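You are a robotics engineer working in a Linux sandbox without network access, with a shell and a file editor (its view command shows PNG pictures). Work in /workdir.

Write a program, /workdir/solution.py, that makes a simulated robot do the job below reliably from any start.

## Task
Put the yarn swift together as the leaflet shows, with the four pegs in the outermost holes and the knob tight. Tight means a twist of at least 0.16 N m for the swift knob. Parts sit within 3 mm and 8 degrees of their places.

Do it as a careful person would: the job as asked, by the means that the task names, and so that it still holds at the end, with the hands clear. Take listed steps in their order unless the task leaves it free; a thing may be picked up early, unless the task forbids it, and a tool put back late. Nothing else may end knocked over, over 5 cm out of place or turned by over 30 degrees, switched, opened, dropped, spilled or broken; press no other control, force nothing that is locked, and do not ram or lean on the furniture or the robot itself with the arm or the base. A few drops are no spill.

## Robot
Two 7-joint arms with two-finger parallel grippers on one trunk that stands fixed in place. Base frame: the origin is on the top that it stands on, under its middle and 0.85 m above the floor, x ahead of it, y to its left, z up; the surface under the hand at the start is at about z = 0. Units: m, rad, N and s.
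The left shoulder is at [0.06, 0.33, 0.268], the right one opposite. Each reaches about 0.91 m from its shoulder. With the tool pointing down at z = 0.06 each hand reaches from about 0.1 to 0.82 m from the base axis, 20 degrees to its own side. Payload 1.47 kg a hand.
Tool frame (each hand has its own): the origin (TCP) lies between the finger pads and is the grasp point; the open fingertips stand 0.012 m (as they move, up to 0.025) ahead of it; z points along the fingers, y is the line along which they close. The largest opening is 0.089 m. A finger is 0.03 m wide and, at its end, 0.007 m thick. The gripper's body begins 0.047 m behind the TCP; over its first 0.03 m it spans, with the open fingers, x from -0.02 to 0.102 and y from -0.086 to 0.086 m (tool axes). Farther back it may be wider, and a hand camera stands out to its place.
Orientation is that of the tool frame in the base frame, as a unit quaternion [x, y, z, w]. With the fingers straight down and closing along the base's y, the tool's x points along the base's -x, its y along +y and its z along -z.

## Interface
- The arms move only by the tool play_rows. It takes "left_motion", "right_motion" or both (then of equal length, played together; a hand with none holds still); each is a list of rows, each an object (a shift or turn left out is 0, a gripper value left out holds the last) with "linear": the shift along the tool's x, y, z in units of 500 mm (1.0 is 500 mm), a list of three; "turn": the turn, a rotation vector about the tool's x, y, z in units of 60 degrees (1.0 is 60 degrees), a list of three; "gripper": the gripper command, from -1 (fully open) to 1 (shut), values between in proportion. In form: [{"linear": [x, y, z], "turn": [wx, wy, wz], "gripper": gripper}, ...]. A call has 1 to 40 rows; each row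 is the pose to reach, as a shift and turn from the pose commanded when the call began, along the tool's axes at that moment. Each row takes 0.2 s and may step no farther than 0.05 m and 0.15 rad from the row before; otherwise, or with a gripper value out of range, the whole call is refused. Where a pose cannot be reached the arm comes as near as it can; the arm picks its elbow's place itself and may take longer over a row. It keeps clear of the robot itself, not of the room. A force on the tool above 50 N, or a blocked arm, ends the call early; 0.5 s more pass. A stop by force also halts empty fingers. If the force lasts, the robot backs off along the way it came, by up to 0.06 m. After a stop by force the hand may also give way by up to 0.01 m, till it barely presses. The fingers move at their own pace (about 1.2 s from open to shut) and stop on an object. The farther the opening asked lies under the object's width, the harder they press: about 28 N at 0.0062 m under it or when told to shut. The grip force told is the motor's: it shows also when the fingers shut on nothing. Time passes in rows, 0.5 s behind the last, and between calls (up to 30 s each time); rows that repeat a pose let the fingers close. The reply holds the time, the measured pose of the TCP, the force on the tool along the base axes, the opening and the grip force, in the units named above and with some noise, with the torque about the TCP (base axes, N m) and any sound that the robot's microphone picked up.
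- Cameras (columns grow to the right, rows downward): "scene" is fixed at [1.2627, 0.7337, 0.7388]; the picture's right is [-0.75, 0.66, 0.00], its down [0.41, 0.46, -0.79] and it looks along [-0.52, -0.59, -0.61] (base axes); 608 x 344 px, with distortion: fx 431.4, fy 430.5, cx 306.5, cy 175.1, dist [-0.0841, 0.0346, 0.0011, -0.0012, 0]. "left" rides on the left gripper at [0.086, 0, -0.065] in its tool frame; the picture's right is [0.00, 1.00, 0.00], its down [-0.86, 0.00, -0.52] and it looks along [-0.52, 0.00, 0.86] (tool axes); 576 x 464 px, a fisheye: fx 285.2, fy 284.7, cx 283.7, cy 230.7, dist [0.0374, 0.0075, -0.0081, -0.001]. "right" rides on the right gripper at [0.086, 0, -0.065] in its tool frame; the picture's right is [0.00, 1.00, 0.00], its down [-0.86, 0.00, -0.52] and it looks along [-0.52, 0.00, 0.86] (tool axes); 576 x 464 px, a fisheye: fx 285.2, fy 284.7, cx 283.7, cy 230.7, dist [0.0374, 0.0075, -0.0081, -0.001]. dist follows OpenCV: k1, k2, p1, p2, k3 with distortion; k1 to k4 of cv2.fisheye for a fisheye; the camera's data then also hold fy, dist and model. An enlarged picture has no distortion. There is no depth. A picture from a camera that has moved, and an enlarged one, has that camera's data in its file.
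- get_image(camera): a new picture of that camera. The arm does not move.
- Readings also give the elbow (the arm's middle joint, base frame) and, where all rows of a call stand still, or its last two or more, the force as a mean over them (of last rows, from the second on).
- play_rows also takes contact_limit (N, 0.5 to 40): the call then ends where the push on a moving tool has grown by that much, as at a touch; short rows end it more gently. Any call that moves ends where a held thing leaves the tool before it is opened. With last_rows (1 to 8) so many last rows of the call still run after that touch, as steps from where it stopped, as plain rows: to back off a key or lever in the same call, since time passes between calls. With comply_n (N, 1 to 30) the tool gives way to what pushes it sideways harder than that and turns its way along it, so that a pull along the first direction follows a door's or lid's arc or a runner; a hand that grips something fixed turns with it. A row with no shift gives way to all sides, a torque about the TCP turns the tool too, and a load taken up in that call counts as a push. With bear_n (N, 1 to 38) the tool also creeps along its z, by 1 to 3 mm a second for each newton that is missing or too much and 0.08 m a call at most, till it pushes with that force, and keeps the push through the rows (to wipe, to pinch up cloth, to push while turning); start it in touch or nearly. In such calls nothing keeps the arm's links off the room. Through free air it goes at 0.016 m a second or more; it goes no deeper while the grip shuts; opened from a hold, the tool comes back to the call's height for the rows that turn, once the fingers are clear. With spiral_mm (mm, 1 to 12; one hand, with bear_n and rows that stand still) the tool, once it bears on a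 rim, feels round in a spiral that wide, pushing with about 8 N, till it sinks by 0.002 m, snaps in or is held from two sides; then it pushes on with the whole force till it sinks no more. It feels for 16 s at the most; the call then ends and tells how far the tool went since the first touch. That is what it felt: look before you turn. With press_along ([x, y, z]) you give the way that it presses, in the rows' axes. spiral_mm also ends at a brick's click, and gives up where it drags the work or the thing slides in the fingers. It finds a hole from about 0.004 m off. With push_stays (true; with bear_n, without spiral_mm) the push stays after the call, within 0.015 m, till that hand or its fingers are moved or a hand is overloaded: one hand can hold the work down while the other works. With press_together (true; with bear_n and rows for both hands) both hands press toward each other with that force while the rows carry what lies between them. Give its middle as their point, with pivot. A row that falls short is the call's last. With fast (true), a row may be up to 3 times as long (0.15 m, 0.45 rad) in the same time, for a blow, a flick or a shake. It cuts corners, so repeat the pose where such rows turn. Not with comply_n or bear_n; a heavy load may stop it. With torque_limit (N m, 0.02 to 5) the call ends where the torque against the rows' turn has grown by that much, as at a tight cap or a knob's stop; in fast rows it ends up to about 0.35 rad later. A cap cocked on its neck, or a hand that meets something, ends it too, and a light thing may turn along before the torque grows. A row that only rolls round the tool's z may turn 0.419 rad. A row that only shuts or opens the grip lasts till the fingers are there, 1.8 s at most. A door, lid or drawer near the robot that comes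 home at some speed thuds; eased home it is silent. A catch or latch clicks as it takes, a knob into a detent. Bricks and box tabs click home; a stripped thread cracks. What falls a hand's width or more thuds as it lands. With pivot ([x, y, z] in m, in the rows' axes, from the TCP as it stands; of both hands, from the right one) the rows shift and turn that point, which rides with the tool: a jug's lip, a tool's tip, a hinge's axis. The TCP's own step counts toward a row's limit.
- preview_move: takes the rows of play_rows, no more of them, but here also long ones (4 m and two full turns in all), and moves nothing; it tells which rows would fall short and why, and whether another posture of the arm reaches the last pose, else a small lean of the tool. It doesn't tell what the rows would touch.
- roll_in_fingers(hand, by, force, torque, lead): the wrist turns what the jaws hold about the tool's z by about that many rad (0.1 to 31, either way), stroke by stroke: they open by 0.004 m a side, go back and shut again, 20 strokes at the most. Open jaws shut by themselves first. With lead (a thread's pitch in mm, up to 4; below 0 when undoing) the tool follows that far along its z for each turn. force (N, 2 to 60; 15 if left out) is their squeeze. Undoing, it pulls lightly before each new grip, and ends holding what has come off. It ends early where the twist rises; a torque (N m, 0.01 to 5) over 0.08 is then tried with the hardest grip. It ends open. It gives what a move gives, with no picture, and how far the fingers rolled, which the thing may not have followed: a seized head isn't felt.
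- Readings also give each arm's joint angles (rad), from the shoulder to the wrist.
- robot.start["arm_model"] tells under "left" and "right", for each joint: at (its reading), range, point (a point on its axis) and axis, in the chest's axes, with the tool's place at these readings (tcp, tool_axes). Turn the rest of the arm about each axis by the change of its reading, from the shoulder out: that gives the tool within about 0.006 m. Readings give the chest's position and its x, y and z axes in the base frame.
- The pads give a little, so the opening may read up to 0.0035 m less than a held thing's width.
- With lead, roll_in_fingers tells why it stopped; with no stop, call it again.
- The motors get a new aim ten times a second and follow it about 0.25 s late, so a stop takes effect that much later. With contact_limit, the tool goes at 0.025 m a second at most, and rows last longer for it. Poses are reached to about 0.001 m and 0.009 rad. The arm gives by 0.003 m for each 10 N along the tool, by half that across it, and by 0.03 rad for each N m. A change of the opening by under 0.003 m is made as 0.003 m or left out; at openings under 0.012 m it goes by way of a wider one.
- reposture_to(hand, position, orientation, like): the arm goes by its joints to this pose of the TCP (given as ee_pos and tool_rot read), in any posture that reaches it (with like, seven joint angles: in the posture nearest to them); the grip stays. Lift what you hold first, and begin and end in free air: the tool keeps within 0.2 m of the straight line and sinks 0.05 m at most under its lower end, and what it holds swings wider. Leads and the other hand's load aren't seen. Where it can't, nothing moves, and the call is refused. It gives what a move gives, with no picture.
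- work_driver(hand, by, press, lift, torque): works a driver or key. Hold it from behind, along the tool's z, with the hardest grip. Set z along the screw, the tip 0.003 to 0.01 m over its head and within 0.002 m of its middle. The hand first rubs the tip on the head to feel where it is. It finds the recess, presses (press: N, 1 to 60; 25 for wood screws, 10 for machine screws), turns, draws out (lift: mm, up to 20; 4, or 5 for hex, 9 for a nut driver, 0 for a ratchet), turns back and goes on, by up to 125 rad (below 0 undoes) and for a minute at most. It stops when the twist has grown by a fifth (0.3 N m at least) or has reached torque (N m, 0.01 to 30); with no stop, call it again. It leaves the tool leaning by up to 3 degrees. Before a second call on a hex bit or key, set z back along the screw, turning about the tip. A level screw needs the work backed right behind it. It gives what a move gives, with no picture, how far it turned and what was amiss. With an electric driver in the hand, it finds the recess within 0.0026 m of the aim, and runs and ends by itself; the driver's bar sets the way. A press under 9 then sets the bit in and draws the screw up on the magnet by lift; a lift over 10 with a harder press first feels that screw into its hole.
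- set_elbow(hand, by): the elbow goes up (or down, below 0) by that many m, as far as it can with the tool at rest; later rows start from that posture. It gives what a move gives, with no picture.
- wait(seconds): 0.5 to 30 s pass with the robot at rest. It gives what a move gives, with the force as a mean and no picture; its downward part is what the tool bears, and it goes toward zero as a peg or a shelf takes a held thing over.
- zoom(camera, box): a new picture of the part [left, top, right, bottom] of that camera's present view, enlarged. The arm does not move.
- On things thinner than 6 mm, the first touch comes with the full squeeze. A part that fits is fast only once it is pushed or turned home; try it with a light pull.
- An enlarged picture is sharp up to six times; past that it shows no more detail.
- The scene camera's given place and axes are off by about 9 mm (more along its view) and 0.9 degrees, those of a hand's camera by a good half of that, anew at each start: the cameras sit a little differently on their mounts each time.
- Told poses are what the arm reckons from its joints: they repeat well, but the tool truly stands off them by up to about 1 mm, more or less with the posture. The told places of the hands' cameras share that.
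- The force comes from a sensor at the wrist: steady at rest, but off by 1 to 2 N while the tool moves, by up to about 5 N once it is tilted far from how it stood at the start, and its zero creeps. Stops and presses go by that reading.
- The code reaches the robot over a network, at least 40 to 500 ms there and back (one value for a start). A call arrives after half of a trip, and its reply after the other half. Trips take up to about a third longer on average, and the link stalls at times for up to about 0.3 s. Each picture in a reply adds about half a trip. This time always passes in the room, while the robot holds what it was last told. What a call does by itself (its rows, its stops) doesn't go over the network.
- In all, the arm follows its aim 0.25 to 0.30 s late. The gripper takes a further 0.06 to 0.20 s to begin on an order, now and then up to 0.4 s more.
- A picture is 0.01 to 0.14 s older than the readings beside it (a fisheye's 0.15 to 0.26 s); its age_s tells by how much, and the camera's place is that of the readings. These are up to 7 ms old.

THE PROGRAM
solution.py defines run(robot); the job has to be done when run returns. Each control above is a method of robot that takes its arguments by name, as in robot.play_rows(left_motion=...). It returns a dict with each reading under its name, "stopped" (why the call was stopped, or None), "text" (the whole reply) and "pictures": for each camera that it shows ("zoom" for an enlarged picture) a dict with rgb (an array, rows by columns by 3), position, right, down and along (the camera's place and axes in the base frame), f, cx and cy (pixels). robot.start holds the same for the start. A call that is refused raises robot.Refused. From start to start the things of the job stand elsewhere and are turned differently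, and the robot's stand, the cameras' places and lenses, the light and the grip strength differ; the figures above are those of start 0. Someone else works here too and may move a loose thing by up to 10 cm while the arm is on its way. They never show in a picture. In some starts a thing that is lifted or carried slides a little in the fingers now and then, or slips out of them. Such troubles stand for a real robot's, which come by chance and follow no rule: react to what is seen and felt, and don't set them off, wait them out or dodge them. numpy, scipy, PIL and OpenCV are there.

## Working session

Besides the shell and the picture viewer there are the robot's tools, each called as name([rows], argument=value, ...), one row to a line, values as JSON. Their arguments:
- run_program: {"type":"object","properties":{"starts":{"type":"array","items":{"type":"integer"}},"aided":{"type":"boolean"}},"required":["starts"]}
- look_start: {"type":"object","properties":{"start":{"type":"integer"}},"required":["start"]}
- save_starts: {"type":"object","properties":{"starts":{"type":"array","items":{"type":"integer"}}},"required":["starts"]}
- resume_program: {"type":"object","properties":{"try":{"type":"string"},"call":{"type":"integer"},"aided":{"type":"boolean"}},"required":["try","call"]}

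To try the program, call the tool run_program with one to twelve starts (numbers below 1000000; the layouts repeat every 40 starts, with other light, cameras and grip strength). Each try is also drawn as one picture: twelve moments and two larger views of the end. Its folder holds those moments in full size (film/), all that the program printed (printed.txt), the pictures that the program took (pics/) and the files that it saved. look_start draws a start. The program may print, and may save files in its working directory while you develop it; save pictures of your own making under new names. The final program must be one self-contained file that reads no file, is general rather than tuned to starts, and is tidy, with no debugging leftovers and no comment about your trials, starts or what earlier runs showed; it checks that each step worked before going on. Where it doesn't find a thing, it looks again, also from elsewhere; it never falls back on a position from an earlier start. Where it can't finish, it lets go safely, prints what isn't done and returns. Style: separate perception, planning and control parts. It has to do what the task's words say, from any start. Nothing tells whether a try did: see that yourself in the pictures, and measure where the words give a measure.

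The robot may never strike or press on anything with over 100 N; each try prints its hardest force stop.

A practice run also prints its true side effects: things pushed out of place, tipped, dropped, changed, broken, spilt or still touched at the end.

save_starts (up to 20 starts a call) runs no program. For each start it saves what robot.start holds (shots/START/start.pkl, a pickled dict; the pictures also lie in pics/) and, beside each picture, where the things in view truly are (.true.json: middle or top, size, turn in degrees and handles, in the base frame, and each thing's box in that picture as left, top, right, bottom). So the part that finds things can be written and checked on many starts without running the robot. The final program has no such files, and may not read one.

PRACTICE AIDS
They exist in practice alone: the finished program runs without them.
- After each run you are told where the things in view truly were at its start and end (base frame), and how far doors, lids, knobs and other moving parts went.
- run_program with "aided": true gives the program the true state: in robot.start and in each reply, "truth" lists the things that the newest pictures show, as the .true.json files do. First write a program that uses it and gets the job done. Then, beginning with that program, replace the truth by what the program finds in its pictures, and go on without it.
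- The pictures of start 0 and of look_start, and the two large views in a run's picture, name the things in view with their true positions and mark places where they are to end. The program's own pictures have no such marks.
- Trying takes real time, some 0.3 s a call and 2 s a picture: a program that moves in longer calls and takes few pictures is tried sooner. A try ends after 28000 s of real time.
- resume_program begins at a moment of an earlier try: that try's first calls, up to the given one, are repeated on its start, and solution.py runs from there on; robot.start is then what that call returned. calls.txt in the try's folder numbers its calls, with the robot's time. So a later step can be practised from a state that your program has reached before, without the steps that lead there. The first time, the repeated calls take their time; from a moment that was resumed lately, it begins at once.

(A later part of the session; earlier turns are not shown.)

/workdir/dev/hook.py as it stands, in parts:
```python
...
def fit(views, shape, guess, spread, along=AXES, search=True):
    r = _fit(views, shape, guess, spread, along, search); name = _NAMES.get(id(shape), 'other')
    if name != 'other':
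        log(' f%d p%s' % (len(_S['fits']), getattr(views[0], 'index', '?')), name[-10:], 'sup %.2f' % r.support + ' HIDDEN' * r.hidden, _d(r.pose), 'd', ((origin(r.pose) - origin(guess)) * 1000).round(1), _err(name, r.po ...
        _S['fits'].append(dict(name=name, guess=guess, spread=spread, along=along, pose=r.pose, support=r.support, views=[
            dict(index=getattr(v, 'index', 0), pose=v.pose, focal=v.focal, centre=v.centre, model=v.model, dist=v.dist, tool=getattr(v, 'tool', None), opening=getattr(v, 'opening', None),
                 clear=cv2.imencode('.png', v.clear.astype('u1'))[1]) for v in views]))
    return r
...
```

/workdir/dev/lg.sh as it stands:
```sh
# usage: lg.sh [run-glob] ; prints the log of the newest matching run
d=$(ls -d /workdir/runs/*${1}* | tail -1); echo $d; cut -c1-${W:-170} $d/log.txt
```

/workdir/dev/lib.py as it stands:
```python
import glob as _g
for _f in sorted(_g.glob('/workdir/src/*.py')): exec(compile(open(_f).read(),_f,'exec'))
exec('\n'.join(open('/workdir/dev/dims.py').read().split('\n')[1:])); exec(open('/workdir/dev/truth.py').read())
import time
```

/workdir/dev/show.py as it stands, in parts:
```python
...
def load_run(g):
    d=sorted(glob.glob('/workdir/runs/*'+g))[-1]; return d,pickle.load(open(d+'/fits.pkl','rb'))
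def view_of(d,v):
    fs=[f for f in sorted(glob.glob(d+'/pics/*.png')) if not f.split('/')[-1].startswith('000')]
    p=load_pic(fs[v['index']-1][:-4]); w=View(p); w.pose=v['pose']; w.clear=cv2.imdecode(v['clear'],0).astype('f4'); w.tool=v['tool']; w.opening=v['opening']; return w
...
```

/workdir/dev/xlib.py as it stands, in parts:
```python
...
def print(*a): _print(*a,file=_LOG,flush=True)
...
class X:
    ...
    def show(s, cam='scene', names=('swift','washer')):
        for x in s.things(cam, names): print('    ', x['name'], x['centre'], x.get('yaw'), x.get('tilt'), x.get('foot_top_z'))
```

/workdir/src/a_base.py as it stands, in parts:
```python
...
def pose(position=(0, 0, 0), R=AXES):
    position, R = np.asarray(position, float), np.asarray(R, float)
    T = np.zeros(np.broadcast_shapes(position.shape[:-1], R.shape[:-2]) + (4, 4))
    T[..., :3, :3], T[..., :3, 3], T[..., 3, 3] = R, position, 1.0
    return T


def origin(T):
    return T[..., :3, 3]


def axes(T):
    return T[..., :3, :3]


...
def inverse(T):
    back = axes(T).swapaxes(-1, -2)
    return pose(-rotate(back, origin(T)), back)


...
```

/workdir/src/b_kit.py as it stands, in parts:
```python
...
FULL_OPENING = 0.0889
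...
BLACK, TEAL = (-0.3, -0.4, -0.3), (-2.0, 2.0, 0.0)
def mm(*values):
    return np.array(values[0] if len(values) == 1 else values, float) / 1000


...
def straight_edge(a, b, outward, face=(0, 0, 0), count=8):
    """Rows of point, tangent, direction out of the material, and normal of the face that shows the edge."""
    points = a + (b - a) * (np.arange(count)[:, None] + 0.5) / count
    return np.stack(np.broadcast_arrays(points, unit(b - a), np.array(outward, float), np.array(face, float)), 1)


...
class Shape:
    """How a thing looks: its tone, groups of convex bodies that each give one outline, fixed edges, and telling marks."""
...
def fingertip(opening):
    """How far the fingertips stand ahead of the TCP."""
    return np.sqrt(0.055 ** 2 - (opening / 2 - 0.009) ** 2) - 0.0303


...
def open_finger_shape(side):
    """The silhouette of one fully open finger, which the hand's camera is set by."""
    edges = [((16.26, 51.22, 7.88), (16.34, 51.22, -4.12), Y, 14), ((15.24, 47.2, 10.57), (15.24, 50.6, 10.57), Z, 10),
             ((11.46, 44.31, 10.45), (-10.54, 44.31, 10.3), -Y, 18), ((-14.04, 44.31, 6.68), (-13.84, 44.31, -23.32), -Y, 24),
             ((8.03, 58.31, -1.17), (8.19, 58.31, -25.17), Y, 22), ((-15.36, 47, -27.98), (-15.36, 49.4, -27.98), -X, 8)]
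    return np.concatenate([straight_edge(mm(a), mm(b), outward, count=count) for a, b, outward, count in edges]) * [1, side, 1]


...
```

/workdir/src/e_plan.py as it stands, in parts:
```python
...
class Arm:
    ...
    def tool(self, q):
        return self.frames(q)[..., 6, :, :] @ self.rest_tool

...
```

View /workdir/m1.png

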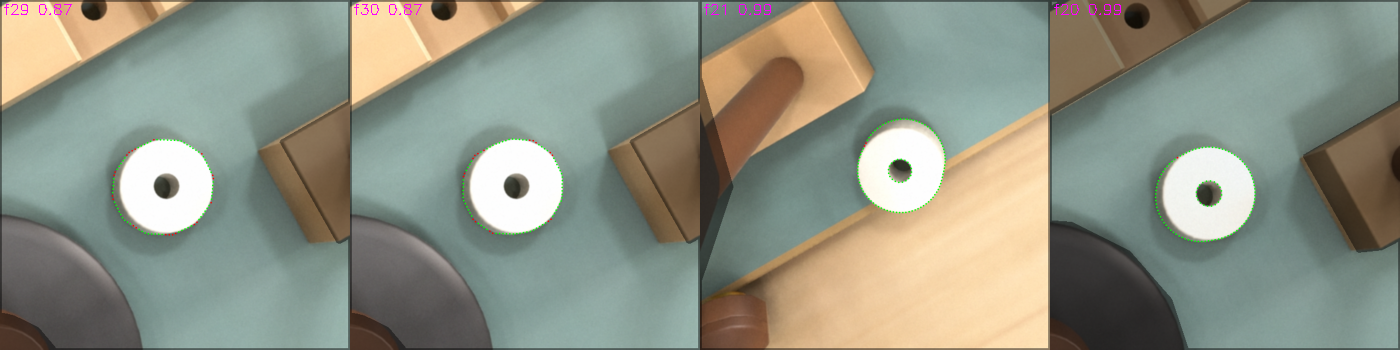

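```bash
cd /workdir && W=160 sh dev/lg.sh 018_start2 | sed -n '/=== peg/,$p' | grep -v 'sup 0.[0-2]' | head -110
```

```text
  471  install === peg (875.3 186.0 70.5) yaw 0.0 tilt 0.0
  471     pick -> l (869 188 112) yaw -195 lean 35 cost 4.9 q [-0.24  0.89  0.59  1.28 -0.65  0.51  0.24]
  471     route -> cost 0.2 z 0.25/0.17 to (831 198 169) yaw -195 lean 35
  475      . repo l [0.831, 0.1981, 0.17] F [-0.1, 0.2, 0.0] w 0.0887  dq 0.04  
  478      f93 p61 speg sup 0.87 (874.6 186.1 68.3) yaw 0.0 tilt 0.0 d [-0.7  0.1 -2.1] err [-0.4 -0.9 -2.7]
  484    line_up -> [-0.08  0.04  0.09]
  490     . play l [0.8682, 0.1871, 0.1096] F [0.1, 0.1, 0.0] w 0.03   
  490     f94 p62 speg sup 0.68 (874.8 186.0 69.0) yaw 0.0 tilt 0.1 d [ 0.3 -0.2  0.7] err [-0.2 -1.  -2. ]
  495      f95 p63 peg sup 0.91 (874.2 184.9 99.7) yaw 165.0 tilt 0.3 d [-0.6 -0.6  0.8] err [-0.8 -1.1 -1.3]
  495    measure_hold -> hold [-17.55   0.74  36.69] pitch 34.4
  495    put -> l (755 47 166) yaw -240 lean 34 cost 2.1 q [-0.02  0.77  0.48  1.28  0.13  0.71 -0.86]
  495    route -> cost 1.9 z 0.25/0.25 to (734 35 197) yaw -240 lean 34
  500     . repo l [0.7343, 0.035, 0.2503] F [0.3, 0.3, -0.2] w 0.0167  dq 0.01  
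  502      f96 p64 peg sup 0.93 (736.5 28.6 157.8) yaw 120.2 tilt 0.4 d [ 0.2 -0.2  1. ] err [-0.5 -0.4 -0.2]
  502    measure_hold -> hold [-16.73   0.65  36.02] pitch 34.7
  502     f97 p65 notch down sup 0.71 HIDDEN (650.5 185.6 74.1) yaw 126.5 tilt 0.2 d [0.2 0.2 0. ] err [ 0.5 -0.4  0.1]
  502     f98 p65 notch down sup 0.71 HIDDEN (650.5 185.6 74.1) yaw 126.5 tilt 0.2 d [0.2 0.2 0. ] err [ 0.5 -0.4  0.1]
  502     f100 p65 notch down sup 0.70 HIDDEN (650.5 185.7 74.1) yaw 126.5 tilt 0.2 d [0.2 0.2 0. ] err [ 0.5 -0.3  0.1]
  502     f103 p66 notch down sup 0.67 HIDDEN (650.0 185.8 73.9) yaw 126.4 tilt 0.2 d [-0.5  0.2 -0.2] err [-0.  -0.2 -0.1]
  513    line_up -> [ 0.53  0.05 -0.55]
  523      . play l [0.7553, 0.0482, 0.1653] F [0.4, 0.2, -0.1] w 0.0167   
  523    lower -> short 0.3
  528     f104 p67 speg sup 1.00 (757.8 41.1 119.4) yaw 120.2 tilt 0.4 d [ 0.3 -0.  -5. ] err [-0.2 -0.9 -2.6]
  528     f105 p67 speg sup 1.00 (757.7 41.1 119.5) yaw 120.2 tilt 0.5 d [  0.3   0.  -13.9] err [-0.3 -0.9 -2.5]
  528     f106 p67 speg sup 0.41 (757.2 42.0 138.7) yaw 120.2 tilt 1.0 d [-0.3  0.8 -3.6] err [-0.8 -0.  16.7]
  528   find_on_seat -> True False [ 0.32 -0.05 -4.98]
  528   route -> cost -0.9 straight to (740 74 222) yaw -240 lean 30
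  533     f107 p68 speg sup 0.99 (757.7 41.1 119.3) yaw 0.0 tilt 0.3 d [ 0.2 -0.1 -5. ] err [-0.3 -0.9 -2.7]
  533     f108 p68 speg sup 0.99 (757.7 41.0 119.5) yaw -0.0 tilt 0.3 d [  0.2  -0.1 -13.9] err [-0.3 -1.  -2.5]
  533     f109 p68 speg sup 0.42 (756.9 41.2 140.4) yaw 0.0 tilt 0.6 d [-0.5  0.1 -1.9] err [-1.1 -0.8 18.4]
  533   find_on_seat -> True False [ 0.24 -0.07 -5.04]
  533     pick -> l (755 46 161) yaw -240 lean 35 cost 4.0 q [-0.21  0.69  0.64  1.45  0.07  0.68 -0.86]
  533     route -> cost -0.9 straight to (735 81 218) yaw -240 lean 35
  539      f110 p69 speg sup 0.86 (758.0 41.1 119.4) yaw 0.0 tilt 0.0 d [ 0.3 -0.   0.1] err [-0.  -0.9 -2.6]
  541    line_up -> [ 0.29  0.1  -0.74]
  547     . play l [0.7549, 0.0466, 0.1612] F [0.5, 0.2, 0.0] w 0.03   
  547     f111 p70 speg sup 0.67 (757.9 41.7 120.5) yaw 0.0 tilt 0.0 d [-0.1  0.7  1.1] err [-0.1 -0.3 -1.5]
  552      f112 p71 peg sup 0.98 (757.3 41.1 151.8) yaw 119.9 tilt 0.3 d [-0.3 -0.4  1.6] err [-0.7 -0.9 -0.2]
  552    measure_hold -> hold [-17.64   0.48  35.64] pitch 35.2
  552    put -> l (755 47 165) yaw -240 lean 35 cost 1.8 q [-0.04  0.78  0.51  1.3   0.12  0.69 -0.86]
  552    route -> cost -0.3 straight to (734 35 196) yaw -240 lean 35
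  555      f113 p72 peg sup 0.96 (736.8 28.4 157.5) yaw 120.0 tilt 0.2 d [ 0.1 -0.1  0.5] err [-0.2 -0.6  0.5]
  555    measure_hold -> hold [-17.27   0.44  35.34] pitch 35.2
  555     f114 p73 notch down sup 0.68 HIDDEN (650.8 185.6 73.9) yaw 126.4 tilt 0.2 d [ 0.3 -0.  -0.1] err [ 0.8 -0.4 -0.1]
  555     f115 p73 notch down sup 0.68 HIDDEN (650.8 185.6 73.9) yaw 126.4 tilt 0.2 d [ 0.4 -0.  -0.1] err [ 0.8 -0.4 -0.1]
  555     f117 p73 notch down sup 0.69 HIDDEN (650.9 185.7 74.0) yaw 126.4 tilt 0.2 d [ 0.4  0.  -0.1] err [ 0.9 -0.3 -0. ]
  555     f120 p74 notch down sup 0.60 HIDDEN (650.4 186.0 73.8) yaw 126.3 tilt 0.2 d [-0.5  0.3 -0.2] err [ 0.4 -0.  -0.2]
  568    line_up -> [-0.47  0.1   0.17]
  578      . play l [0.7545, 0.0462, 0.1644] F [0.5, 0.3, 0.1] w 0.0167   
  578    lower -> short -0.1
  582     f121 p75 speg sup 0.99 (757.3 41.0 119.4) yaw 120.0 tilt 0.3 d [-0.2  0.  -4.8] err [ 0.3 -0.  -2.6]
  582     f122 p75 speg sup 0.99 (757.3 41.0 119.5) yaw 120.0 tilt 0.2 d [ -0.3   0.1 -13.6] err [ 0.3 -0.  -2.5]
  582     f123 p75 speg sup 0.34 (757.2 40.1 140.3) yaw 120.0 tilt 1.1 d [-0.4 -0.9 -1.8] err [ 0.2 -0.9 18.3]
  582   find_on_seat -> True False [-0.25  0.03 -4.77]
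  582   route -> cost -0.9 straight to (740 74 222) yaw -240 lean 30
  588     f124 p76 speg sup 0.99 (757.4 40.8 119.7) yaw -0.0 tilt 0.3 d [-0.2 -0.1 -4.5] err [ 0.4 -0.2 -2.3]
  588     f125 p76 speg sup 0.99 (757.4 40.8 119.5) yaw -0.0 tilt 0.3 d [ -0.2  -0.2 -13.6] err [ 0.4 -0.2 -2.5]
  588     f126 p76 speg sup 0.45 (756.8 41.2 140.5) yaw 0.0 tilt 1.0 d [-0.8  0.3 -1.7] err [-0.2  0.2 18.5]
  588   find_on_seat -> True False [-0.23 -0.13 -4.49]
  588     pick -> l (754 46 161) yaw -240 lean 35 cost 4.1 q [-0.22  0.68  0.65  1.46  0.06  0.66 -0.86]
  588     route -> cost -0.9 straight to (734 81 219) yaw -240 lean 35
  594      f127 p77 speg sup 0.85 (756.9 40.8 119.7) yaw -0.0 tilt 0.0 d [-0.4  0.   0. ] err [-0.1 -0.2 -2.3]
  594      f128 p77 speg sup 0.96 (759.8 37.8 108.6) yaw 0.0 tilt 2.9 d [  2.4  -3.  -11. ] err [  2.8  -3.2 -13.4]
  594     pick -> l (755 45 150) yaw -240 lean 38 cost 4.2 q [-0.25  0.68  0.67  1.53  0.12  0.57 -0.93]
  594     route -> cost -0.9 straight to (733 81 205) yaw -240 lean 38
  598      f129 p78 speg sup 0.62 (758.7 39.1 109.5) yaw -0.0 tilt 0.0 d [-1.1  1.3  0.9] err [  1.7  -1.9 -12.5]
  598      f130 p78 speg sup 0.97 (759.3 38.4 109.5) yaw -0.0 tilt 1.2 d [-0.4  0.6  0.9] err [  2.3  -2.6 -12.5]
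  600    line_up -> [-0.26 -0.21 -0.34]
  606     . play l [0.7556, 0.044, 0.1512] F [1.1, 0.2, 0.2] w 0.0296   
  606     f131 p79 speg sup 0.32 (757.8 40.4 109.7) yaw -0.0 tilt 0.9 d [-1.6  2.1  0.2] err [  0.8  -0.6 -12.3]
  608     pick -> l (756 44 151) yaw -240 lean 36 cost 4.1 q [-0.18  0.67  0.6   1.49  0.15  0.62 -0.93]
  608     route -> cost -0.9 straight to (735 80 207) yaw -240 lean 36
  612      f132 p80 speg sup 0.66 (758.2 39.5 109.8) yaw -0.0 tilt 0.0 d [-1.2  1.1  0.4] err [  1.2  -1.5 -12.2]
  612      f133 p80 speg sup 0.76 (759.3 38.5 110.0) yaw -0.0 tilt 1.8 d [-0.   0.1  0.5] err [  2.3  -2.5 -12. ]
  618    line_up -> [-0.55 -0.13 -0.52]
  624     . play l [0.7551, 0.0449, 0.1512] F [0.4, 0.3, -0.1] w 0.0296   
  624     f134 p81 speg sup 0.52 (756.8 42.4 113.1) yaw -0.0 tilt 2.5 d [-2.5  3.9  3.1] err [-0.2  1.4 -8.9]
  629      f135 p82 peg sup 0.84 (756.3 43.1 143.5) yaw 119.9 tilt 1.8 d [-3.1  4.4  3.6] err [-0.7  1.1 -8.5]
  629    measure_hold -> hold [-21.18   0.39  31.67] pitch 35.2
  629    put -> l (757 42 164) yaw -240 lean 35 cost 2.0 q [-0.02  0.79  0.49  1.28  0.12  0.69 -0.86]
  629    route -> cost 2.6 z 0.21/0.21 to (737 30 195) yaw -240 lean 35
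  632     . repo l [0.7368, 0.0302, 0.21] F [0.9, 0.3, -0.5] w 0.0167  dq 0.01  
  635      f136 p83 peg sup 0.85 (737.1 27.6 159.1) yaw 120.0 tilt 0.4 d [ 0.6 -0.8  2.1] err [-0.9  0.6 -4.9]
  635    measure_hold -> hold [-19.13   0.23  30.5 ] pitch 35.8
  635     f137 p84 notch down sup 0.78 HIDDEN (650.8 185.9 74.1) yaw 126.5 tilt 0.2 d [-0.1  0.2  0.1] err [ 0.8 -0.1  0.1]
  647    line_up -> [ 0.59 -0.15  0.8 ]
  657      . play l [0.7568, 0.0431, 0.1623] F [0.6, 0.5, 0.0] w 0.0167   
  657    lower -> short 0.5
  662     f139 p86 speg sup 0.99 (757.8 41.5 119.7) yaw 120.0 tilt 0.2 d [-0.   0.1 -4.6] err [-0.2 -0.5 -3.3]
  662     f140 p86 speg sup 0.99 (757.8 41.5 119.8) yaw 120.0 tilt 0.3 d [ -0.1   0.1 -13.5] err [-0.2 -0.5 -3.2]
  662   find_on_seat -> True False [-0.04  0.12 -4.65]
  662   route -> cost -0.9 straight to (740 74 222) yaw -240 lean 30
  668     f142 p87 speg sup 0.99 (757.8 41.6 119.9) yaw 0.0 tilt 0.3 d [-0.   0.2 -4.5] err [-0.2 -0.4 -3.1]
  668     f143 p87 speg sup 0.99 (757.8 41.5 120.0) yaw 0.0 tilt 0.3 d [ -0.    0.1 -13.3] err [-0.2 -0.5 -3. ]
  668     f144 p87 speg sup 0.46 (757.1 41.9 140.7) yaw 0.0 tilt 1.0 d [-0.7  0.5 -1.6] err [-0.9 -0.1 17.7]
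  668   find_on_seat -> True False [-0.04  0.17 -4.49]
  668     pick -> l (755 47 161) yaw -240 lean 35 cost 4.0 q [-0.23  0.69  0.66  1.46  0.06  0.67 -0.86]
  668     route -> cost -0.9 straight to (735 82 219) yaw -240 lean 35
  673      f145 p88 speg sup 0.87 (757.3 41.9 119.9) yaw 0.0 tilt 0.0 d [-0.5  0.3  0.1] err [-0.7 -0.1 -3.1]
  675    line_up -> [0.26 0.07 1.01]
  681     . play l [0.7539, 0.0468, 0.1608] F [0.4, 0.3, -0.2] w 0.0304   
  681     f146 p89 speg sup 0.67 (757.7 42.1 121.0) yaw 0.0 tilt 0.2 d [0.4 0.2 1. ] err [-0.3  0.1 -2. ]
  686      f147 p90 peg sup 0.93 (756.9 41.5 152.5) yaw 120.0 tilt 0.1 d [-0.1 -0.5  1.8] err [-0.1 -0.5  0.5]
  686    measure_hold -> hold [-16.47   0.31  34.55] pitch 35.1
  686    put -> l (755 47 164) yaw -240 lean 35 cost 1.8 q [-0.04  0.78  0.51  1.3   0.12  0.68 -0.86]
  686    route -> cost -0.3 straight to (734 35 195) yaw -240 lean 35
  689      f148 p91 peg sup 0.96 (737.1 29.2 157.1) yaw 120.0 tilt 0.2 d [-0.2 -0.2 -0.2] err [ 0.1 -0.8  0.1]
  689    measure_hold -> hold [-16.54   0.61  34.73] pitch 35.2
  689     f149 p92 notch down sup 0.54 HIDDEN (650.9 185.7 74.0) yaw 126.4 tilt 0.2 d [ 0.1 -0.2 -0.1] err [ 0.9 -0.3 -0. ]
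  689     f150 p92 notch down sup 0.54 HIDDEN (651.0 185.7 74.0) yaw 126.4 tilt 0.2 d [ 0.1 -0.2 -0.1] err [ 1.  -0.3 -0. ]
```

```bash
cd /workdir && python3 dev/show.py 018_start2 93 94 95 97 103 104 128 130
```

```text
(no output)
```

View /workdir/m1.png

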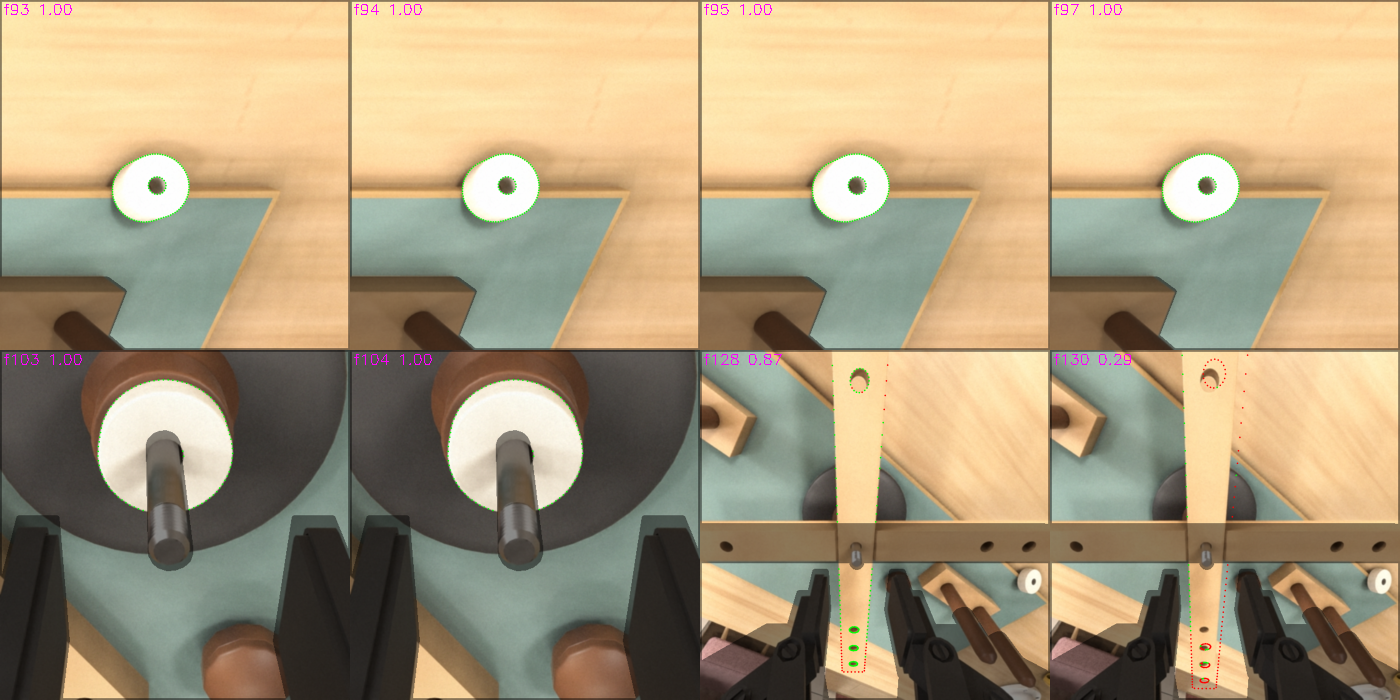

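```bash
cd /workdir && sed -i 's|\*${1}\* |*${1} |' dev/lg.sh && cat dev/lg.sh && python3 dev/show.py 018_start28 93 94 95 97 103 104 128 130
```

```text
# usage: lg.sh [run-glob] ; prints the log of the newest matching run
d=$(ls -d /workdir/runs/*${1} | tail -1); echo $d; cut -c1-${W:-170} $d/log.txt
```

View /workdir/m1.png

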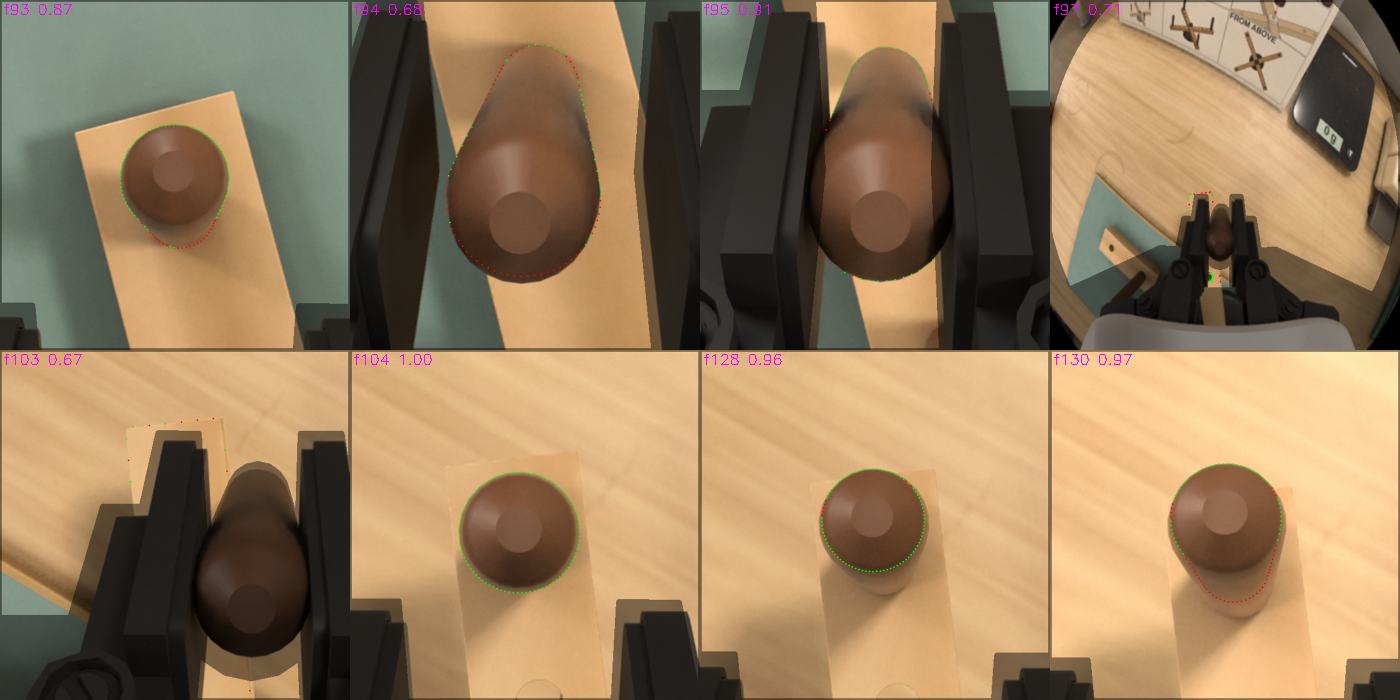

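```bash
cd /workdir && W=150 sh dev/lg.sh 018_start2 | sed -n '/=== peg/,$p' | grep -E 'find_on_seat|lower ->|!!|put_back|check_swift|pick' | head -40; echo; W=170 sh dev/lg.sh 018_start4 | sed -n '/=== knob/,$p' | grep -vE 'sup 0.[0-5]|route|repo' | head -90
```

```text
  523     pick -> l (868 189 112) yaw -195 lean 35 cost 4.8 q [-0.24  0.88  0.59  1.29 -0.65  0.51  0.24]
  567    lower -> short -0.5
  571   find_on_seat -> True False [-0.53  0.51 -4.3 ]
  577   find_on_seat -> True False [-0.37  0.29 -4.24]
  577     pick -> l (756 49 161) yaw -240 lean 36 cost 4.0 q [-0.25  0.69  0.68  1.46  0.05  0.66 -0.86]
  622    lower -> short -1.3
  626   find_on_seat -> True False [ 0.26  0.58 -4.28]
  632   find_on_seat -> True False [ 0.26  0.39 -4.64]
  632     pick -> l (758 50 161) yaw -240 lean 35 cost 4.0 q [-0.24  0.7   0.67  1.44  0.05  0.68 -0.86]
  678    lower -> short -0.0
  682   find_on_seat -> True False [-0.09  0.43 -5.01]
  688   find_on_seat -> True False [-0.38  0.25 -4.94]
  688     pick -> l (757 49 161) yaw -240 lean 35 cost 4.0 q [-0.24  0.69  0.68  1.46  0.05  0.66 -0.86]
  731    lower -> short 0.9
  736   find_on_seat -> True False [-0.36 -0.29 -7.88]
  741   find_on_seat -> True False [-0.17 -0.44 -7.83]
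  741     pick -> l (757 48 158) yaw -240 lean 35 cost 4.1 q [-0.21  0.69  0.64  1.45  0.06  0.67 -0.86]
  794    lower -> short 0.0
  799   find_on_seat -> True False [ 0.16  0.39 -5.81]
  805   find_on_seat -> True False [ 0.05  0.1  -5.86]
  805     pick -> l (757 49 160) yaw -240 lean 35 cost 4.0 q [-0.23  0.7   0.66  1.45  0.06  0.67 -0.86]
  846    lower -> short 0.9
  850   find_on_seat -> True False [  0.58  -0.86 -10.81]
  856   find_on_seat -> True False [  0.76  -0.79 -11.01]
  856     pick -> l (759 47 155) yaw -240 lean 34 cost 4.1 q [-0.16  0.7   0.59  1.4   0.08  0.71 -0.86]
  893   put !! Trouble the peg did not go in
  920    lower -> short -0.2
  925   find_on_seat -> True False [ 0.18  0.44 -4.87]
  925  install !! Impossible the peg could not be put in its place

  531  install === knob (381.7 -329.1 20.2) yaw -11.0 tilt 0.0
  531     pick -> r (386 -333 36) yaw -225 lean 0 cost 6.4 q [ 1.11 -0.64 -1.16  2.67 -0.75  0.92  1.35]
  540      f99 p75 knob sup 0.99 (383.4 -327.8 19.7) yaw -11.0 tilt 0.0 d [ 1.7  1.4 -0.5] err [ 2.4  1.2 -1.3]
  542    line_up -> [-0.06 -0.1  -0.19]
  546     . play r [0.3881, -0.3319, 0.0362] F [0.0, 0.0, -0.3] w 0.0456   
  546     f100 p76 knob sup 0.81 (383.3 -327.9 19.6) yaw -11.2 tilt 0.4 d [-0.1 -0.1 -0.1] err [ 2.3  1.1 -1.4]
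  550    measure_hold -> hold [-6.12  0.   16.61] pitch 0.1
  550    put -> r (333 -238 130) yaw -195 lean 0 cost 1.1 q [ 0.93 -0.65 -0.6   2.75 -0.42  1.    0.93]
  556      f102 p78 knob sup 0.64 (326.9 -235.5 131.9) yaw 169.3 tilt 6.3 d [-1.1  1.5 -0.6] err [-2.1  1.5 -3.1]
  556    measure_hold -> hold [-7.53 -1.13 17.2 ] pitch 6.4
  556     f103 p79 foot sup 0.90 (329.7 -236.9 8.6) yaw 0.0 tilt 0.0 d [ 2.3 -0.5  0.4] err [ 2.7  1.1 -0.4]
  565    line_up -> [ 0.42 -0.04  0.41]
  568      . play r [0.3347, -0.2397, 0.1333] F [-2.0, -0.6, 4.7] w 0.0336   
  569      . play r [0.3351, -0.2396, 0.1333] F [-2.9, -1.3, 6.9] w 0.0336   
  569    lower -> short 1.7
  574   find_on_seat -> False True [0. 0. 0.]
  580   find_on_seat -> False True [0. 0. 0.]
  580   search knob
  606     f194 p101 knob sup 0.61 (490.2 -398.8 43.6) yaw 68.4 tilt 82.2 d [-1.9 -2.5  0.9] err [115.2 -54.8  22.6]
  613     f210 p105 knob sup 0.73 (219.2 -155.5 45.2) yaw 2.0 tilt 28.7 d [0.9 3.8 3.2] err [-155.8  188.5   24.2]
  613     f211 p105 knob sup 0.77 (219.1 -156.2 45.7) yaw -2.5 tilt 30.7 d [0.7 3.1 3.7] err [-155.9  187.8   24.7]
  628     f241 p112 knob sup 0.86 (334.1 -342.6 20.3) yaw -4.3 tilt 77.8 d [-2.3  5.6 -0.1] err [-40.9   1.4  -0.7]
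  628     f247 p113 knob sup 0.77 (408.9 -414.2 18.1) yaw 7.8 tilt 77.5 d [ 0.8  4.9 -2.3] err [ 33.9 -70.2  -2.9]
  628     f250 p114 knob sup 0.93 (376.9 -341.0 20.5) yaw -7.5 tilt 0.0 d [ 3.1  1.4 -0. ] err [ 1.9  3.  -0.5]
  649     f275 p121 knob sup 0.93 (377.0 -345.5 20.4) yaw -6.8 tilt 0.0 d [ 3.2 18.2 -0.1] err [ 2.  -1.5 -0.6]
  649   search -> (377.0 -345.5 20.4) yaw -6.8 tilt 0.0
  649     pick -> r (383 -343 37) yaw -158 lean 0 cost 4.6 q [ 1.1  -0.69 -1.17  2.67 -0.8   0.95  0.17]
  658      f276 p122 knob sup 0.99 (376.6 -341.3 19.4) yaw -7.6 tilt 0.0 d [-0.4  4.1 -0.9] err [ 1.6  2.7 -1.6]
  666    line_up -> [ 0.13  0.25 -0.03]
  670     . play r [0.3828, -0.339, 0.0356] F [0.1, 0.1, 0.1] w 0.0459   
  670     f277 p123 knob sup 0.82 (376.8 -341.2 19.3) yaw -7.4 tilt 0.4 d [ 0.2  0.1 -0.1] err [ 1.8  2.8 -1.7]
  674    measure_hold -> hold [-6.31 -0.   16.19] pitch -0.3
  674    put -> r (336 -234 130) yaw -158 lean -0 cost 1.1 q [ 1.   -0.65 -0.65  2.73 -0.45  1.01  0.31]
  680    measure_hold -> hold [-6.31 -0.   16.19] pitch -0.3
  680     f280 p126 foot sup 0.91 (328.9 -235.8 9.0) yaw 0.0 tilt 0.0 d [-0.7  1.   0.3] err [ 0.9  2.2 -0. ]
  689    line_up -> [0.04 0.26 0.16]
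  692      . play r [0.3353, -0.2334, 0.1334] F [0.2, 0.0, 0.6] w 0.0336  stopped in row 8 (right hand): the force on the tool changed 
  694      . play r [0.3352, -0.2334, 0.1334] F [0.1, -0.1, 0.5] w 0.0336  stopped in row 3 (right hand): the force on the tool changed 
  694    lower -> short 3.3
  699    line_up -> [-0.16  0.1   0.32]
  702      . play r [0.3365, -0.2324, 0.1333] F [0.0, 0.1, 0.7] w 0.0336  stopped in row 8 (right hand): the force on the tool changed 
  704      . play r [0.3368, -0.2322, 0.1333] F [-0.1, 0.2, 0.6] w 0.0336  stopped in row 3 (right hand): the force on the tool changed 
  704    lower -> short 3.2
  706    line_up -> [-0.22 -0.01 -0.45]
  709      . play r [0.3336, -0.2338, 0.1334] F [-2.3, -0.2, 5.7] w 0.0336   
  710      . play r [0.3336, -0.2338, 0.1334] F [-0.1, 0.4, 0.5] w 0.0336  stopped in row 3 (right hand): the force on the tool changed 
  710    lower -> short 3.3
  712    put -> r (335 -233 130) yaw -158 lean -0 cost 0.9 q [ 0.99 -0.65 -0.64  2.73 -0.44  1.01  0.31]
  714    measure_hold -> hold [-6.31 -0.   16.19] pitch -0.3
  714     f282 p128 foot sup 0.92 (329.1 -236.1 9.0) yaw 0.0 tilt 0.0 d [ 0.2 -0.2  0. ] err [ 1.1  1.9 -0. ]
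  722    line_up -> [-0.21  0.19  0.05]
  726      . play r [0.3345, -0.2335, 0.1333] F [-0.3, 0.1, 0.7] w 0.0336  stopped in row 8 (right hand): the force on the tool changed 
  727      . play r [0.3347, -0.2334, 0.1333] F [0.0, 0.2, 0.6] w 0.0336  stopped in row 3 (right hand): the force on the tool changed 
  727    lower -> short 3.2
  729    line_up -> [ 0.01  0.08 -0.2 ]
  732      . play r [0.3368, -0.2328, 0.1333] F [-0.4, 0.0, 0.7] w 0.0336  stopped in row 8 (right hand): the force on the tool changed 
  734      . play r [0.3368, -0.2327, 0.1333] F [0.0, 0.2, 0.4] w 0.0336  stopped in row 3 (right hand): the force on the tool changed 
  734    lower -> short 3.2
  741    line_up -> [-0.22 -0.1  -0.15]
  744      . play r [0.3353, -0.232, 0.1332] F [-0.2, 0.3, 0.6] w 0.0336  stopped in row 8 (right hand): the force on the tool changed 
  746      . play r [0.3353, -0.2319, 0.1332] F [0.0, 0.2, 0.4] w 0.0336  stopped in row 3 (right hand): the force on the tool changed 
  746    lower -> short 3.1
  753    line_up -> [ 0.15 -0.18 -0.1 ]
  757      . play r [0.3338, -0.2325, 0.1331] F [0.0, 0.4, 0.7] w 0.0336  stopped in row 8 (right hand): the force on the tool changed 
  758      . play r [0.3339, -0.2324, 0.1331] F [0.1, 0.5, 0.4] w 0.0336  stopped in row 3 (right hand): the force on the tool changed 
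  758    lower -> short 3.0
  763   find_on_seat -> False True [0. 0. 0.]
  769   find_on_seat -> False True [0. 0. 0.]
  769   search knob
  792     f353 p146 knob sup 0.62 HIDDEN (422.2 -306.9 19.8) yaw -4.7 tilt 62.1 d [ 1.8  0.1 -0.6] err [122.2 -70.9 -79.2]
  792     f360 p147 knob sup 0.73 (338.0 -252.2 37.3) yaw 1.0 tilt 25.9 d [ 1.  -4.  -0.4] err [ 38.  -16.2 -61.7]
  792     f361 p147 knob sup 0.71 (338.5 -251.4 37.2) yaw -5.1 tilt 24.0 d [ 1.5 -3.2 -0.5] err [ 38.5 -15.4 -61.8]
  799     f377 p151 knob sup 0.69 (235.0 -283.0 20.3) yaw 6.4 tilt 25.8 d [ 0.9  0.1 -0.6] err [-65.  -47.  -78.7]
  799     f380 p151 knob sup 0.67 (239.3 -282.9 19.0) yaw -2.0 tilt 35.4 d [ 5.1  0.2 -1.9] err [-60.7 -46.9 -80. ]
  807     f394 p155 knob sup 0.76 (495.1 -392.3 38.2) yaw 12.3 tilt 84.2 d [-14.5   5.1  -4.3] err [ 195.1 -156.3  -60.8]
  822     f432 p163 knob sup 0.81 (408.1 -413.8 18.2) yaw 7.1 tilt 78.2 d [ 0.6  5.2 -2.3] err [ 108.1 -177.8  -80.8]
  822     f438 p164 knob sup 0.84 (336.0 -343.0 19.0) yaw -7.0 tilt 77.7 d [-0.1  5.1 -1.4] err [  36. -107.  -80.]
  822     f442 p165 knob sup 0.91 (377.4 -337.9 23.4) yaw -2.8 tilt 90.0 d [ 3.6 11.7  2.9] err [  77.4 -101.9  -75.6]
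  830     f448 p167 knob sup 0.71 HIDDEN (280.0 -18.2 9.9) yaw 16.4 tilt 79.3 d [ 2.8 -4.3 -1.4] err [-20.  217.8 -89.1]
  841     f472 p172 knob sup 0.73 (338.0 -256.0 38.0) yaw 2.7 tilt 14.5 d [1.3 0.4 0.3] err [ 38. -20. -61.]
  841     f475 p172 knob sup 0.76 (338.1 -256.4 37.6) yaw 5.5 tilt 15.7 d [ 1.5 -0.  -0.1] err [ 38.1 -20.4 -61.4]
  841     f476 p172 knob sup 0.71 (338.1 -256.4 38.1) yaw 4.1 tilt 15.0 d [ 1.4 -0.   0.3] err [ 38.1 -20.4 -60.9]
  841   search !! Impossible the knob was lost
  841  install !! Impossible the knob was lost
```

```bash
cd /workdir && W=150 sh dev/lg.sh 018_start4 | sed -n '1,/=== knob/p' | grep -E 'fingers|measure_hold|pick|foot sup 0.[6-9]|lower ->|!!|===|search' | head -70; python3 dev/show.py 018_start4 1 100 101 102 277 278 279 281
```

```text
    0   f0 p1 fingers sup 0.95 (464.8 -13.5 306.1) yaw 179.9 tilt 179.5 d [ 2.2  2.1 -0.4] 
    0   f1 p3 fingers sup 0.99 (349.6 -402.0 338.0) yaw 179.8 tilt 179.6 d [-4.1  0.1 10. ] 
    8    f3 p8 foot sup 0.99 (328.1 -238.8 9.3) yaw 0.0 tilt 0.0 d [7.2 1.1 0.3] err [ 1.1 -0.8  0.3]
   34  install === washer (282.3 -150.0 13.5) yaw 0.0 tilt 0.0
   34     pick -> l (284 -151 35) yaw -210 lean -8 cost 5.0 q [ 0.77  0.48  0.38  1.78 -0.11  1.03  0.66]
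   52    measure_hold -> hold [-3.69 -0.77 25.82] pitch -6.2
   57    measure_hold -> hold [-4.2  -0.62 26.75] pitch -5.7
   57     f47 p41 foot sup 0.96 (328.7 -237.7 9.1) yaw 0.0 tilt 0.0 d [ 0.6  1.1 -0.3] err [1.7 0.3 0.1]
   69    lower -> short 47.3
   79    lower -> short 46.8
   93    lower -> short 45.2
  107    lower -> short 45.0
  120    lower -> short 45.0
  134    lower -> short 44.8
  146    lower -> short 45.1
  157    lower -> short 45.0
  166    lower -> short 44.9
  171    measure_hold -> hold [-1.56 -0.78 22.5 ] pitch -4.1
  171     f49 p43 foot sup 0.94 (328.6 -237.7 9.1) yaw 0.0 tilt 0.0 d [-0.1  0.   0. ] err [1.6 0.3 0.1]
  183    lower -> short 49.1
  194    lower -> short 49.2
  201    lower -> short 48.9
  211    lower -> short 48.9
  219    lower -> short 49.1
  228    lower -> short 48.8
  236    lower -> short 48.9
  240    measure_hold -> hold [ 1.89 -0.34 19.72] pitch -5.0
  240     f51 p45 foot sup 0.94 (328.9 -237.7 9.0) yaw 0.0 tilt 0.0 d [ 0.3 -0.  -0.1] err [0.9 1.3 0. ]
  255    lower -> short 0.4
  259  install === arm with the notch up (190.4 -236.0 19.3) yaw -45.1 tilt 0.0
  259     pick -> l (190 -236 35) yaw -225 lean 0 cost 10.8 q [ 0.86  0.58  0.58  1.72 -0.37  0.96  0.79]
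  300    measure_hold -> hold [ 0.57 -0.79 15.8 ] pitch 0.2
  302   put !! Slipped the part slipped out of the fingers
  302   search arm with the notch up
  308   search -> (191.7 -236.3 19.3) yaw -45.0 tilt 0.0
  308     pick -> l (192 -236 35) yaw -225 lean 0 cost 10.8 q [ 0.86  0.58  0.58  1.71 -0.37  0.96  0.79]
  333   take !! Slipped the part slipped out of the fingers
  333   search arm with the notch up
  341   search -> (191.3 -234.3 19.5) yaw -45.3 tilt 0.0
  341     pick -> l (191 -234 35) yaw -225 lean 0 cost 10.7 q [ 0.84  0.58  0.59  1.72 -0.38  0.96  0.79]
  357    measure_hold -> hold [-0.04 -0.87 15.7 ] pitch 0.1
  365    measure_hold -> hold [-0.01 -0.89 15.83] pitch 1.4
  365     f70 p58 foot sup 0.94 (328.6 -238.2 8.9) yaw 0.0 tilt 0.0 d [-0.2 -0.5 -0.1] err [ 0.6  0.8 -0.1]
  384    lower -> short 0.1
  388  install === arm with the notch down (290.5 -418.6 19.2) yaw 135.0 tilt 0.0
  388     pick -> r (294 -422 47) yaw -225 lean -15 cost 10.2 q [ 0.1  -0.37 -0.57  2.68 -0.12  1.03  0.45]
  408    measure_hold -> hold [ 4.93 -1.45 26.3 ] pitch -15.4
  415    measure_hold -> hold [ 1.5  -1.56 28.84] pitch -14.9
  415     f81 p64 foot sup 0.88 (328.6 -238.9 8.8) yaw 0.0 tilt 0.0 d [-0.  -0.7 -0.1] err [ 0.6  0.1 -0.2]
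  429    lower -> short 0.2
  434  install === washer (177.6 -424.0 4.5) yaw 0.0 tilt 0.0
  434     pick -> r (179 -425 29) yaw -210 lean -30 cost 8.9 q [ 0.5  -0.58 -1.14  2.72 -0.48  1.31  0.38]
  457    measure_hold -> hold [10.45 -0.   22.37] pitch -30.2
  464    measure_hold -> hold [10.45 -0.   22.37] pitch -30.2
  464     f93 p71 foot sup 0.81 (328.9 -236.5 8.4) yaw 0.0 tilt 0.0 d [ 0.3  2.4 -0.4] err [ 0.9  2.5 -0.6]
  474    lower -> short 21.4
  480    lower -> short 21.1
  486    lower -> short 21.4
  493    measure_hold -> hold [ 9.39  0.02 22.7 ] pitch -30.2
  493     f95 p73 foot sup 0.94 (327.4 -236.3 8.2) yaw 0.0 tilt 0.0 d [-1.6  0.1 -0.1] err [-0.6  2.7 -0.8]
  502    lower -> short 21.5
  510    lower -> short 21.3
  518    lower -> short 21.4
  527    lower -> short 0.7
  531  install === knob (381.7 -329.1 20.2) yaw -11.0 tilt 0.0
```

View /workdir/m1.png

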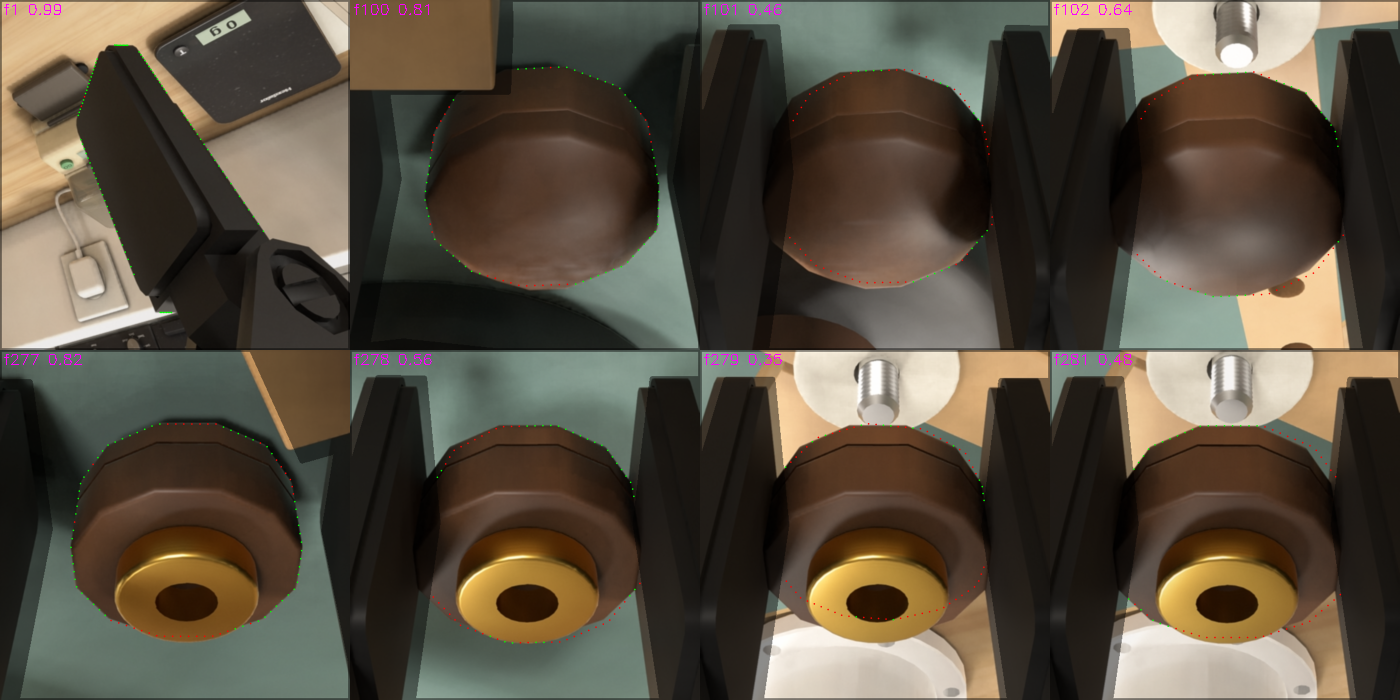

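```bash
cd /workdir && cat > /tmp/t20.py <<'EOF'
exec(open('/workdir/dev/show.py').read().split("if __name__")[0])
import re
for run in sys.argv[1:]:
    d,F=load_run(run); print(run)
    fs=[f for f in sorted(glob.glob(d+'/pics/*.png')) if not f.split('/')[-1].startswith('000')]
    seen=set()
    for i,f in enumerate(F):
        for v in f['views']:
            if v['index'] in seen or not v['index'] or v['model']!='fisheye' or f['name']=='fingers': continue
            seen.add(v['index']); w=view_of(d,v); w.clear[:]=1; s=v['opening']/2
            if s>0.044:
                out=[]
                for side in (1,-1):
                    r=fit([w],Shape(BLACK,edges=open_finger_shape(side)),w.tool,[.002,.002,0,0,0,0],axes(w.tool)); out.append((r.support,origin(inverse(w.tool)@r.pose)*1000))
            else:
                out=[]
                for side in (1,-1):
                    T=w.tool@pose([0,side*(s-FULL_OPENING/2),fingertip(2*s)-fingertip(FULL_OPENING)])
                    tip=1000*fingertip(2*s); e=np.concatenate([straight_edge(mm(15.2,1000*s+0.5,tip-1.2),mm(15.2,1000*s+6,tip-1.2),Z,count=10),straight_edge(mm(15,1000*s,tip-2),mm(15,1000*s,tip-8),-Y,count=8),straight_edge(mm(16.3,1000*s+6.8,tip-3),mm(16.3,1000*s+6.8,tip-9),Y,count=8)])*[1,side,1]
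                    r=fit([w],Shape(BLACK,edges=e),w.tool,[.002,.002,0,0,0,0],axes(w.tool)); out.append((r.support,origin(inverse(w.tool)@r.pose)*1000))
            print(' p',v['index'],fs[v['index']-1][-12:],'open %.1f'%(s*2000),' | '.join('%.2f %s'%(a,b[:2]) for a,b in out))
EOF
python3 /tmp/t20.py 018_start4 018_start28 2>&1 | head -70
```

```text
018_start4
 p 7 011_left.png open 88.8 1.00 [-0.6  -0.35] | 0.96 [-0.62 -0.88]
 p 50 248_left.png open 88.8 0.94 [-0.29 -0.67] | 1.00 [-0.42 -0.88]
 p 53 270_left.png open 88.8 0.84 [-0.31 -1.22] | 1.00 [-0.26 -1.69]
 p 65 23_right.png open 30.0 0.54 [ 0.34 -0.08] | 0.66 [ 0.32 -1.51]
018_start28
 p 7 010_left.png open 88.7 1.00 [0.56 0.03] | 1.00 [0.58 0.1 ]
 p 40 129_left.png open 30.0 0.73 [0.26 0.2 ] | 0.65 [0.44 0.3 ]
 p 60 232_left.png open 88.7 0.99 [0.67 0.05] | 1.00 [0.72 0.67]
 p 65 252_left.png open 16.7 0.88 [ 0.29 -0.06] | 0.88 [0.34 1.2 ]
 p 73 286_left.png open 16.7 0.92 [ 0.46 -0.22] | 0.88 [0.52 0.91]
 p 84 336_left.png open 16.7 0.88 [ 0.43 -0.29] | 0.92 [0.46 0.81]
 p 92 370_left.png open 16.7 0.92 [ 0.61 -0.03] | 0.89 [0.66 1.15]
 p 100 403_left.png open 16.7 0.92 [ 0.47 -0.22] | 0.88 [0.55 0.97]
 p 108 432_left.png open 16.7 0.92 [ 0.65 -0.11] | 0.88 [0.68 1.06]
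 p 115 457_left.png open 16.7 0.92 [ 0.4  -0.09] | 0.92 [0.41 0.99]
 p 122 486_left.png open 16.7 0.86 [ 0.22 -0.52] | 0.88 [0.45 0.34]
 p 129 517_left.png open 16.7 0.86 [ 0.66 -0.81] | 0.88 [0.7  0.22]
```

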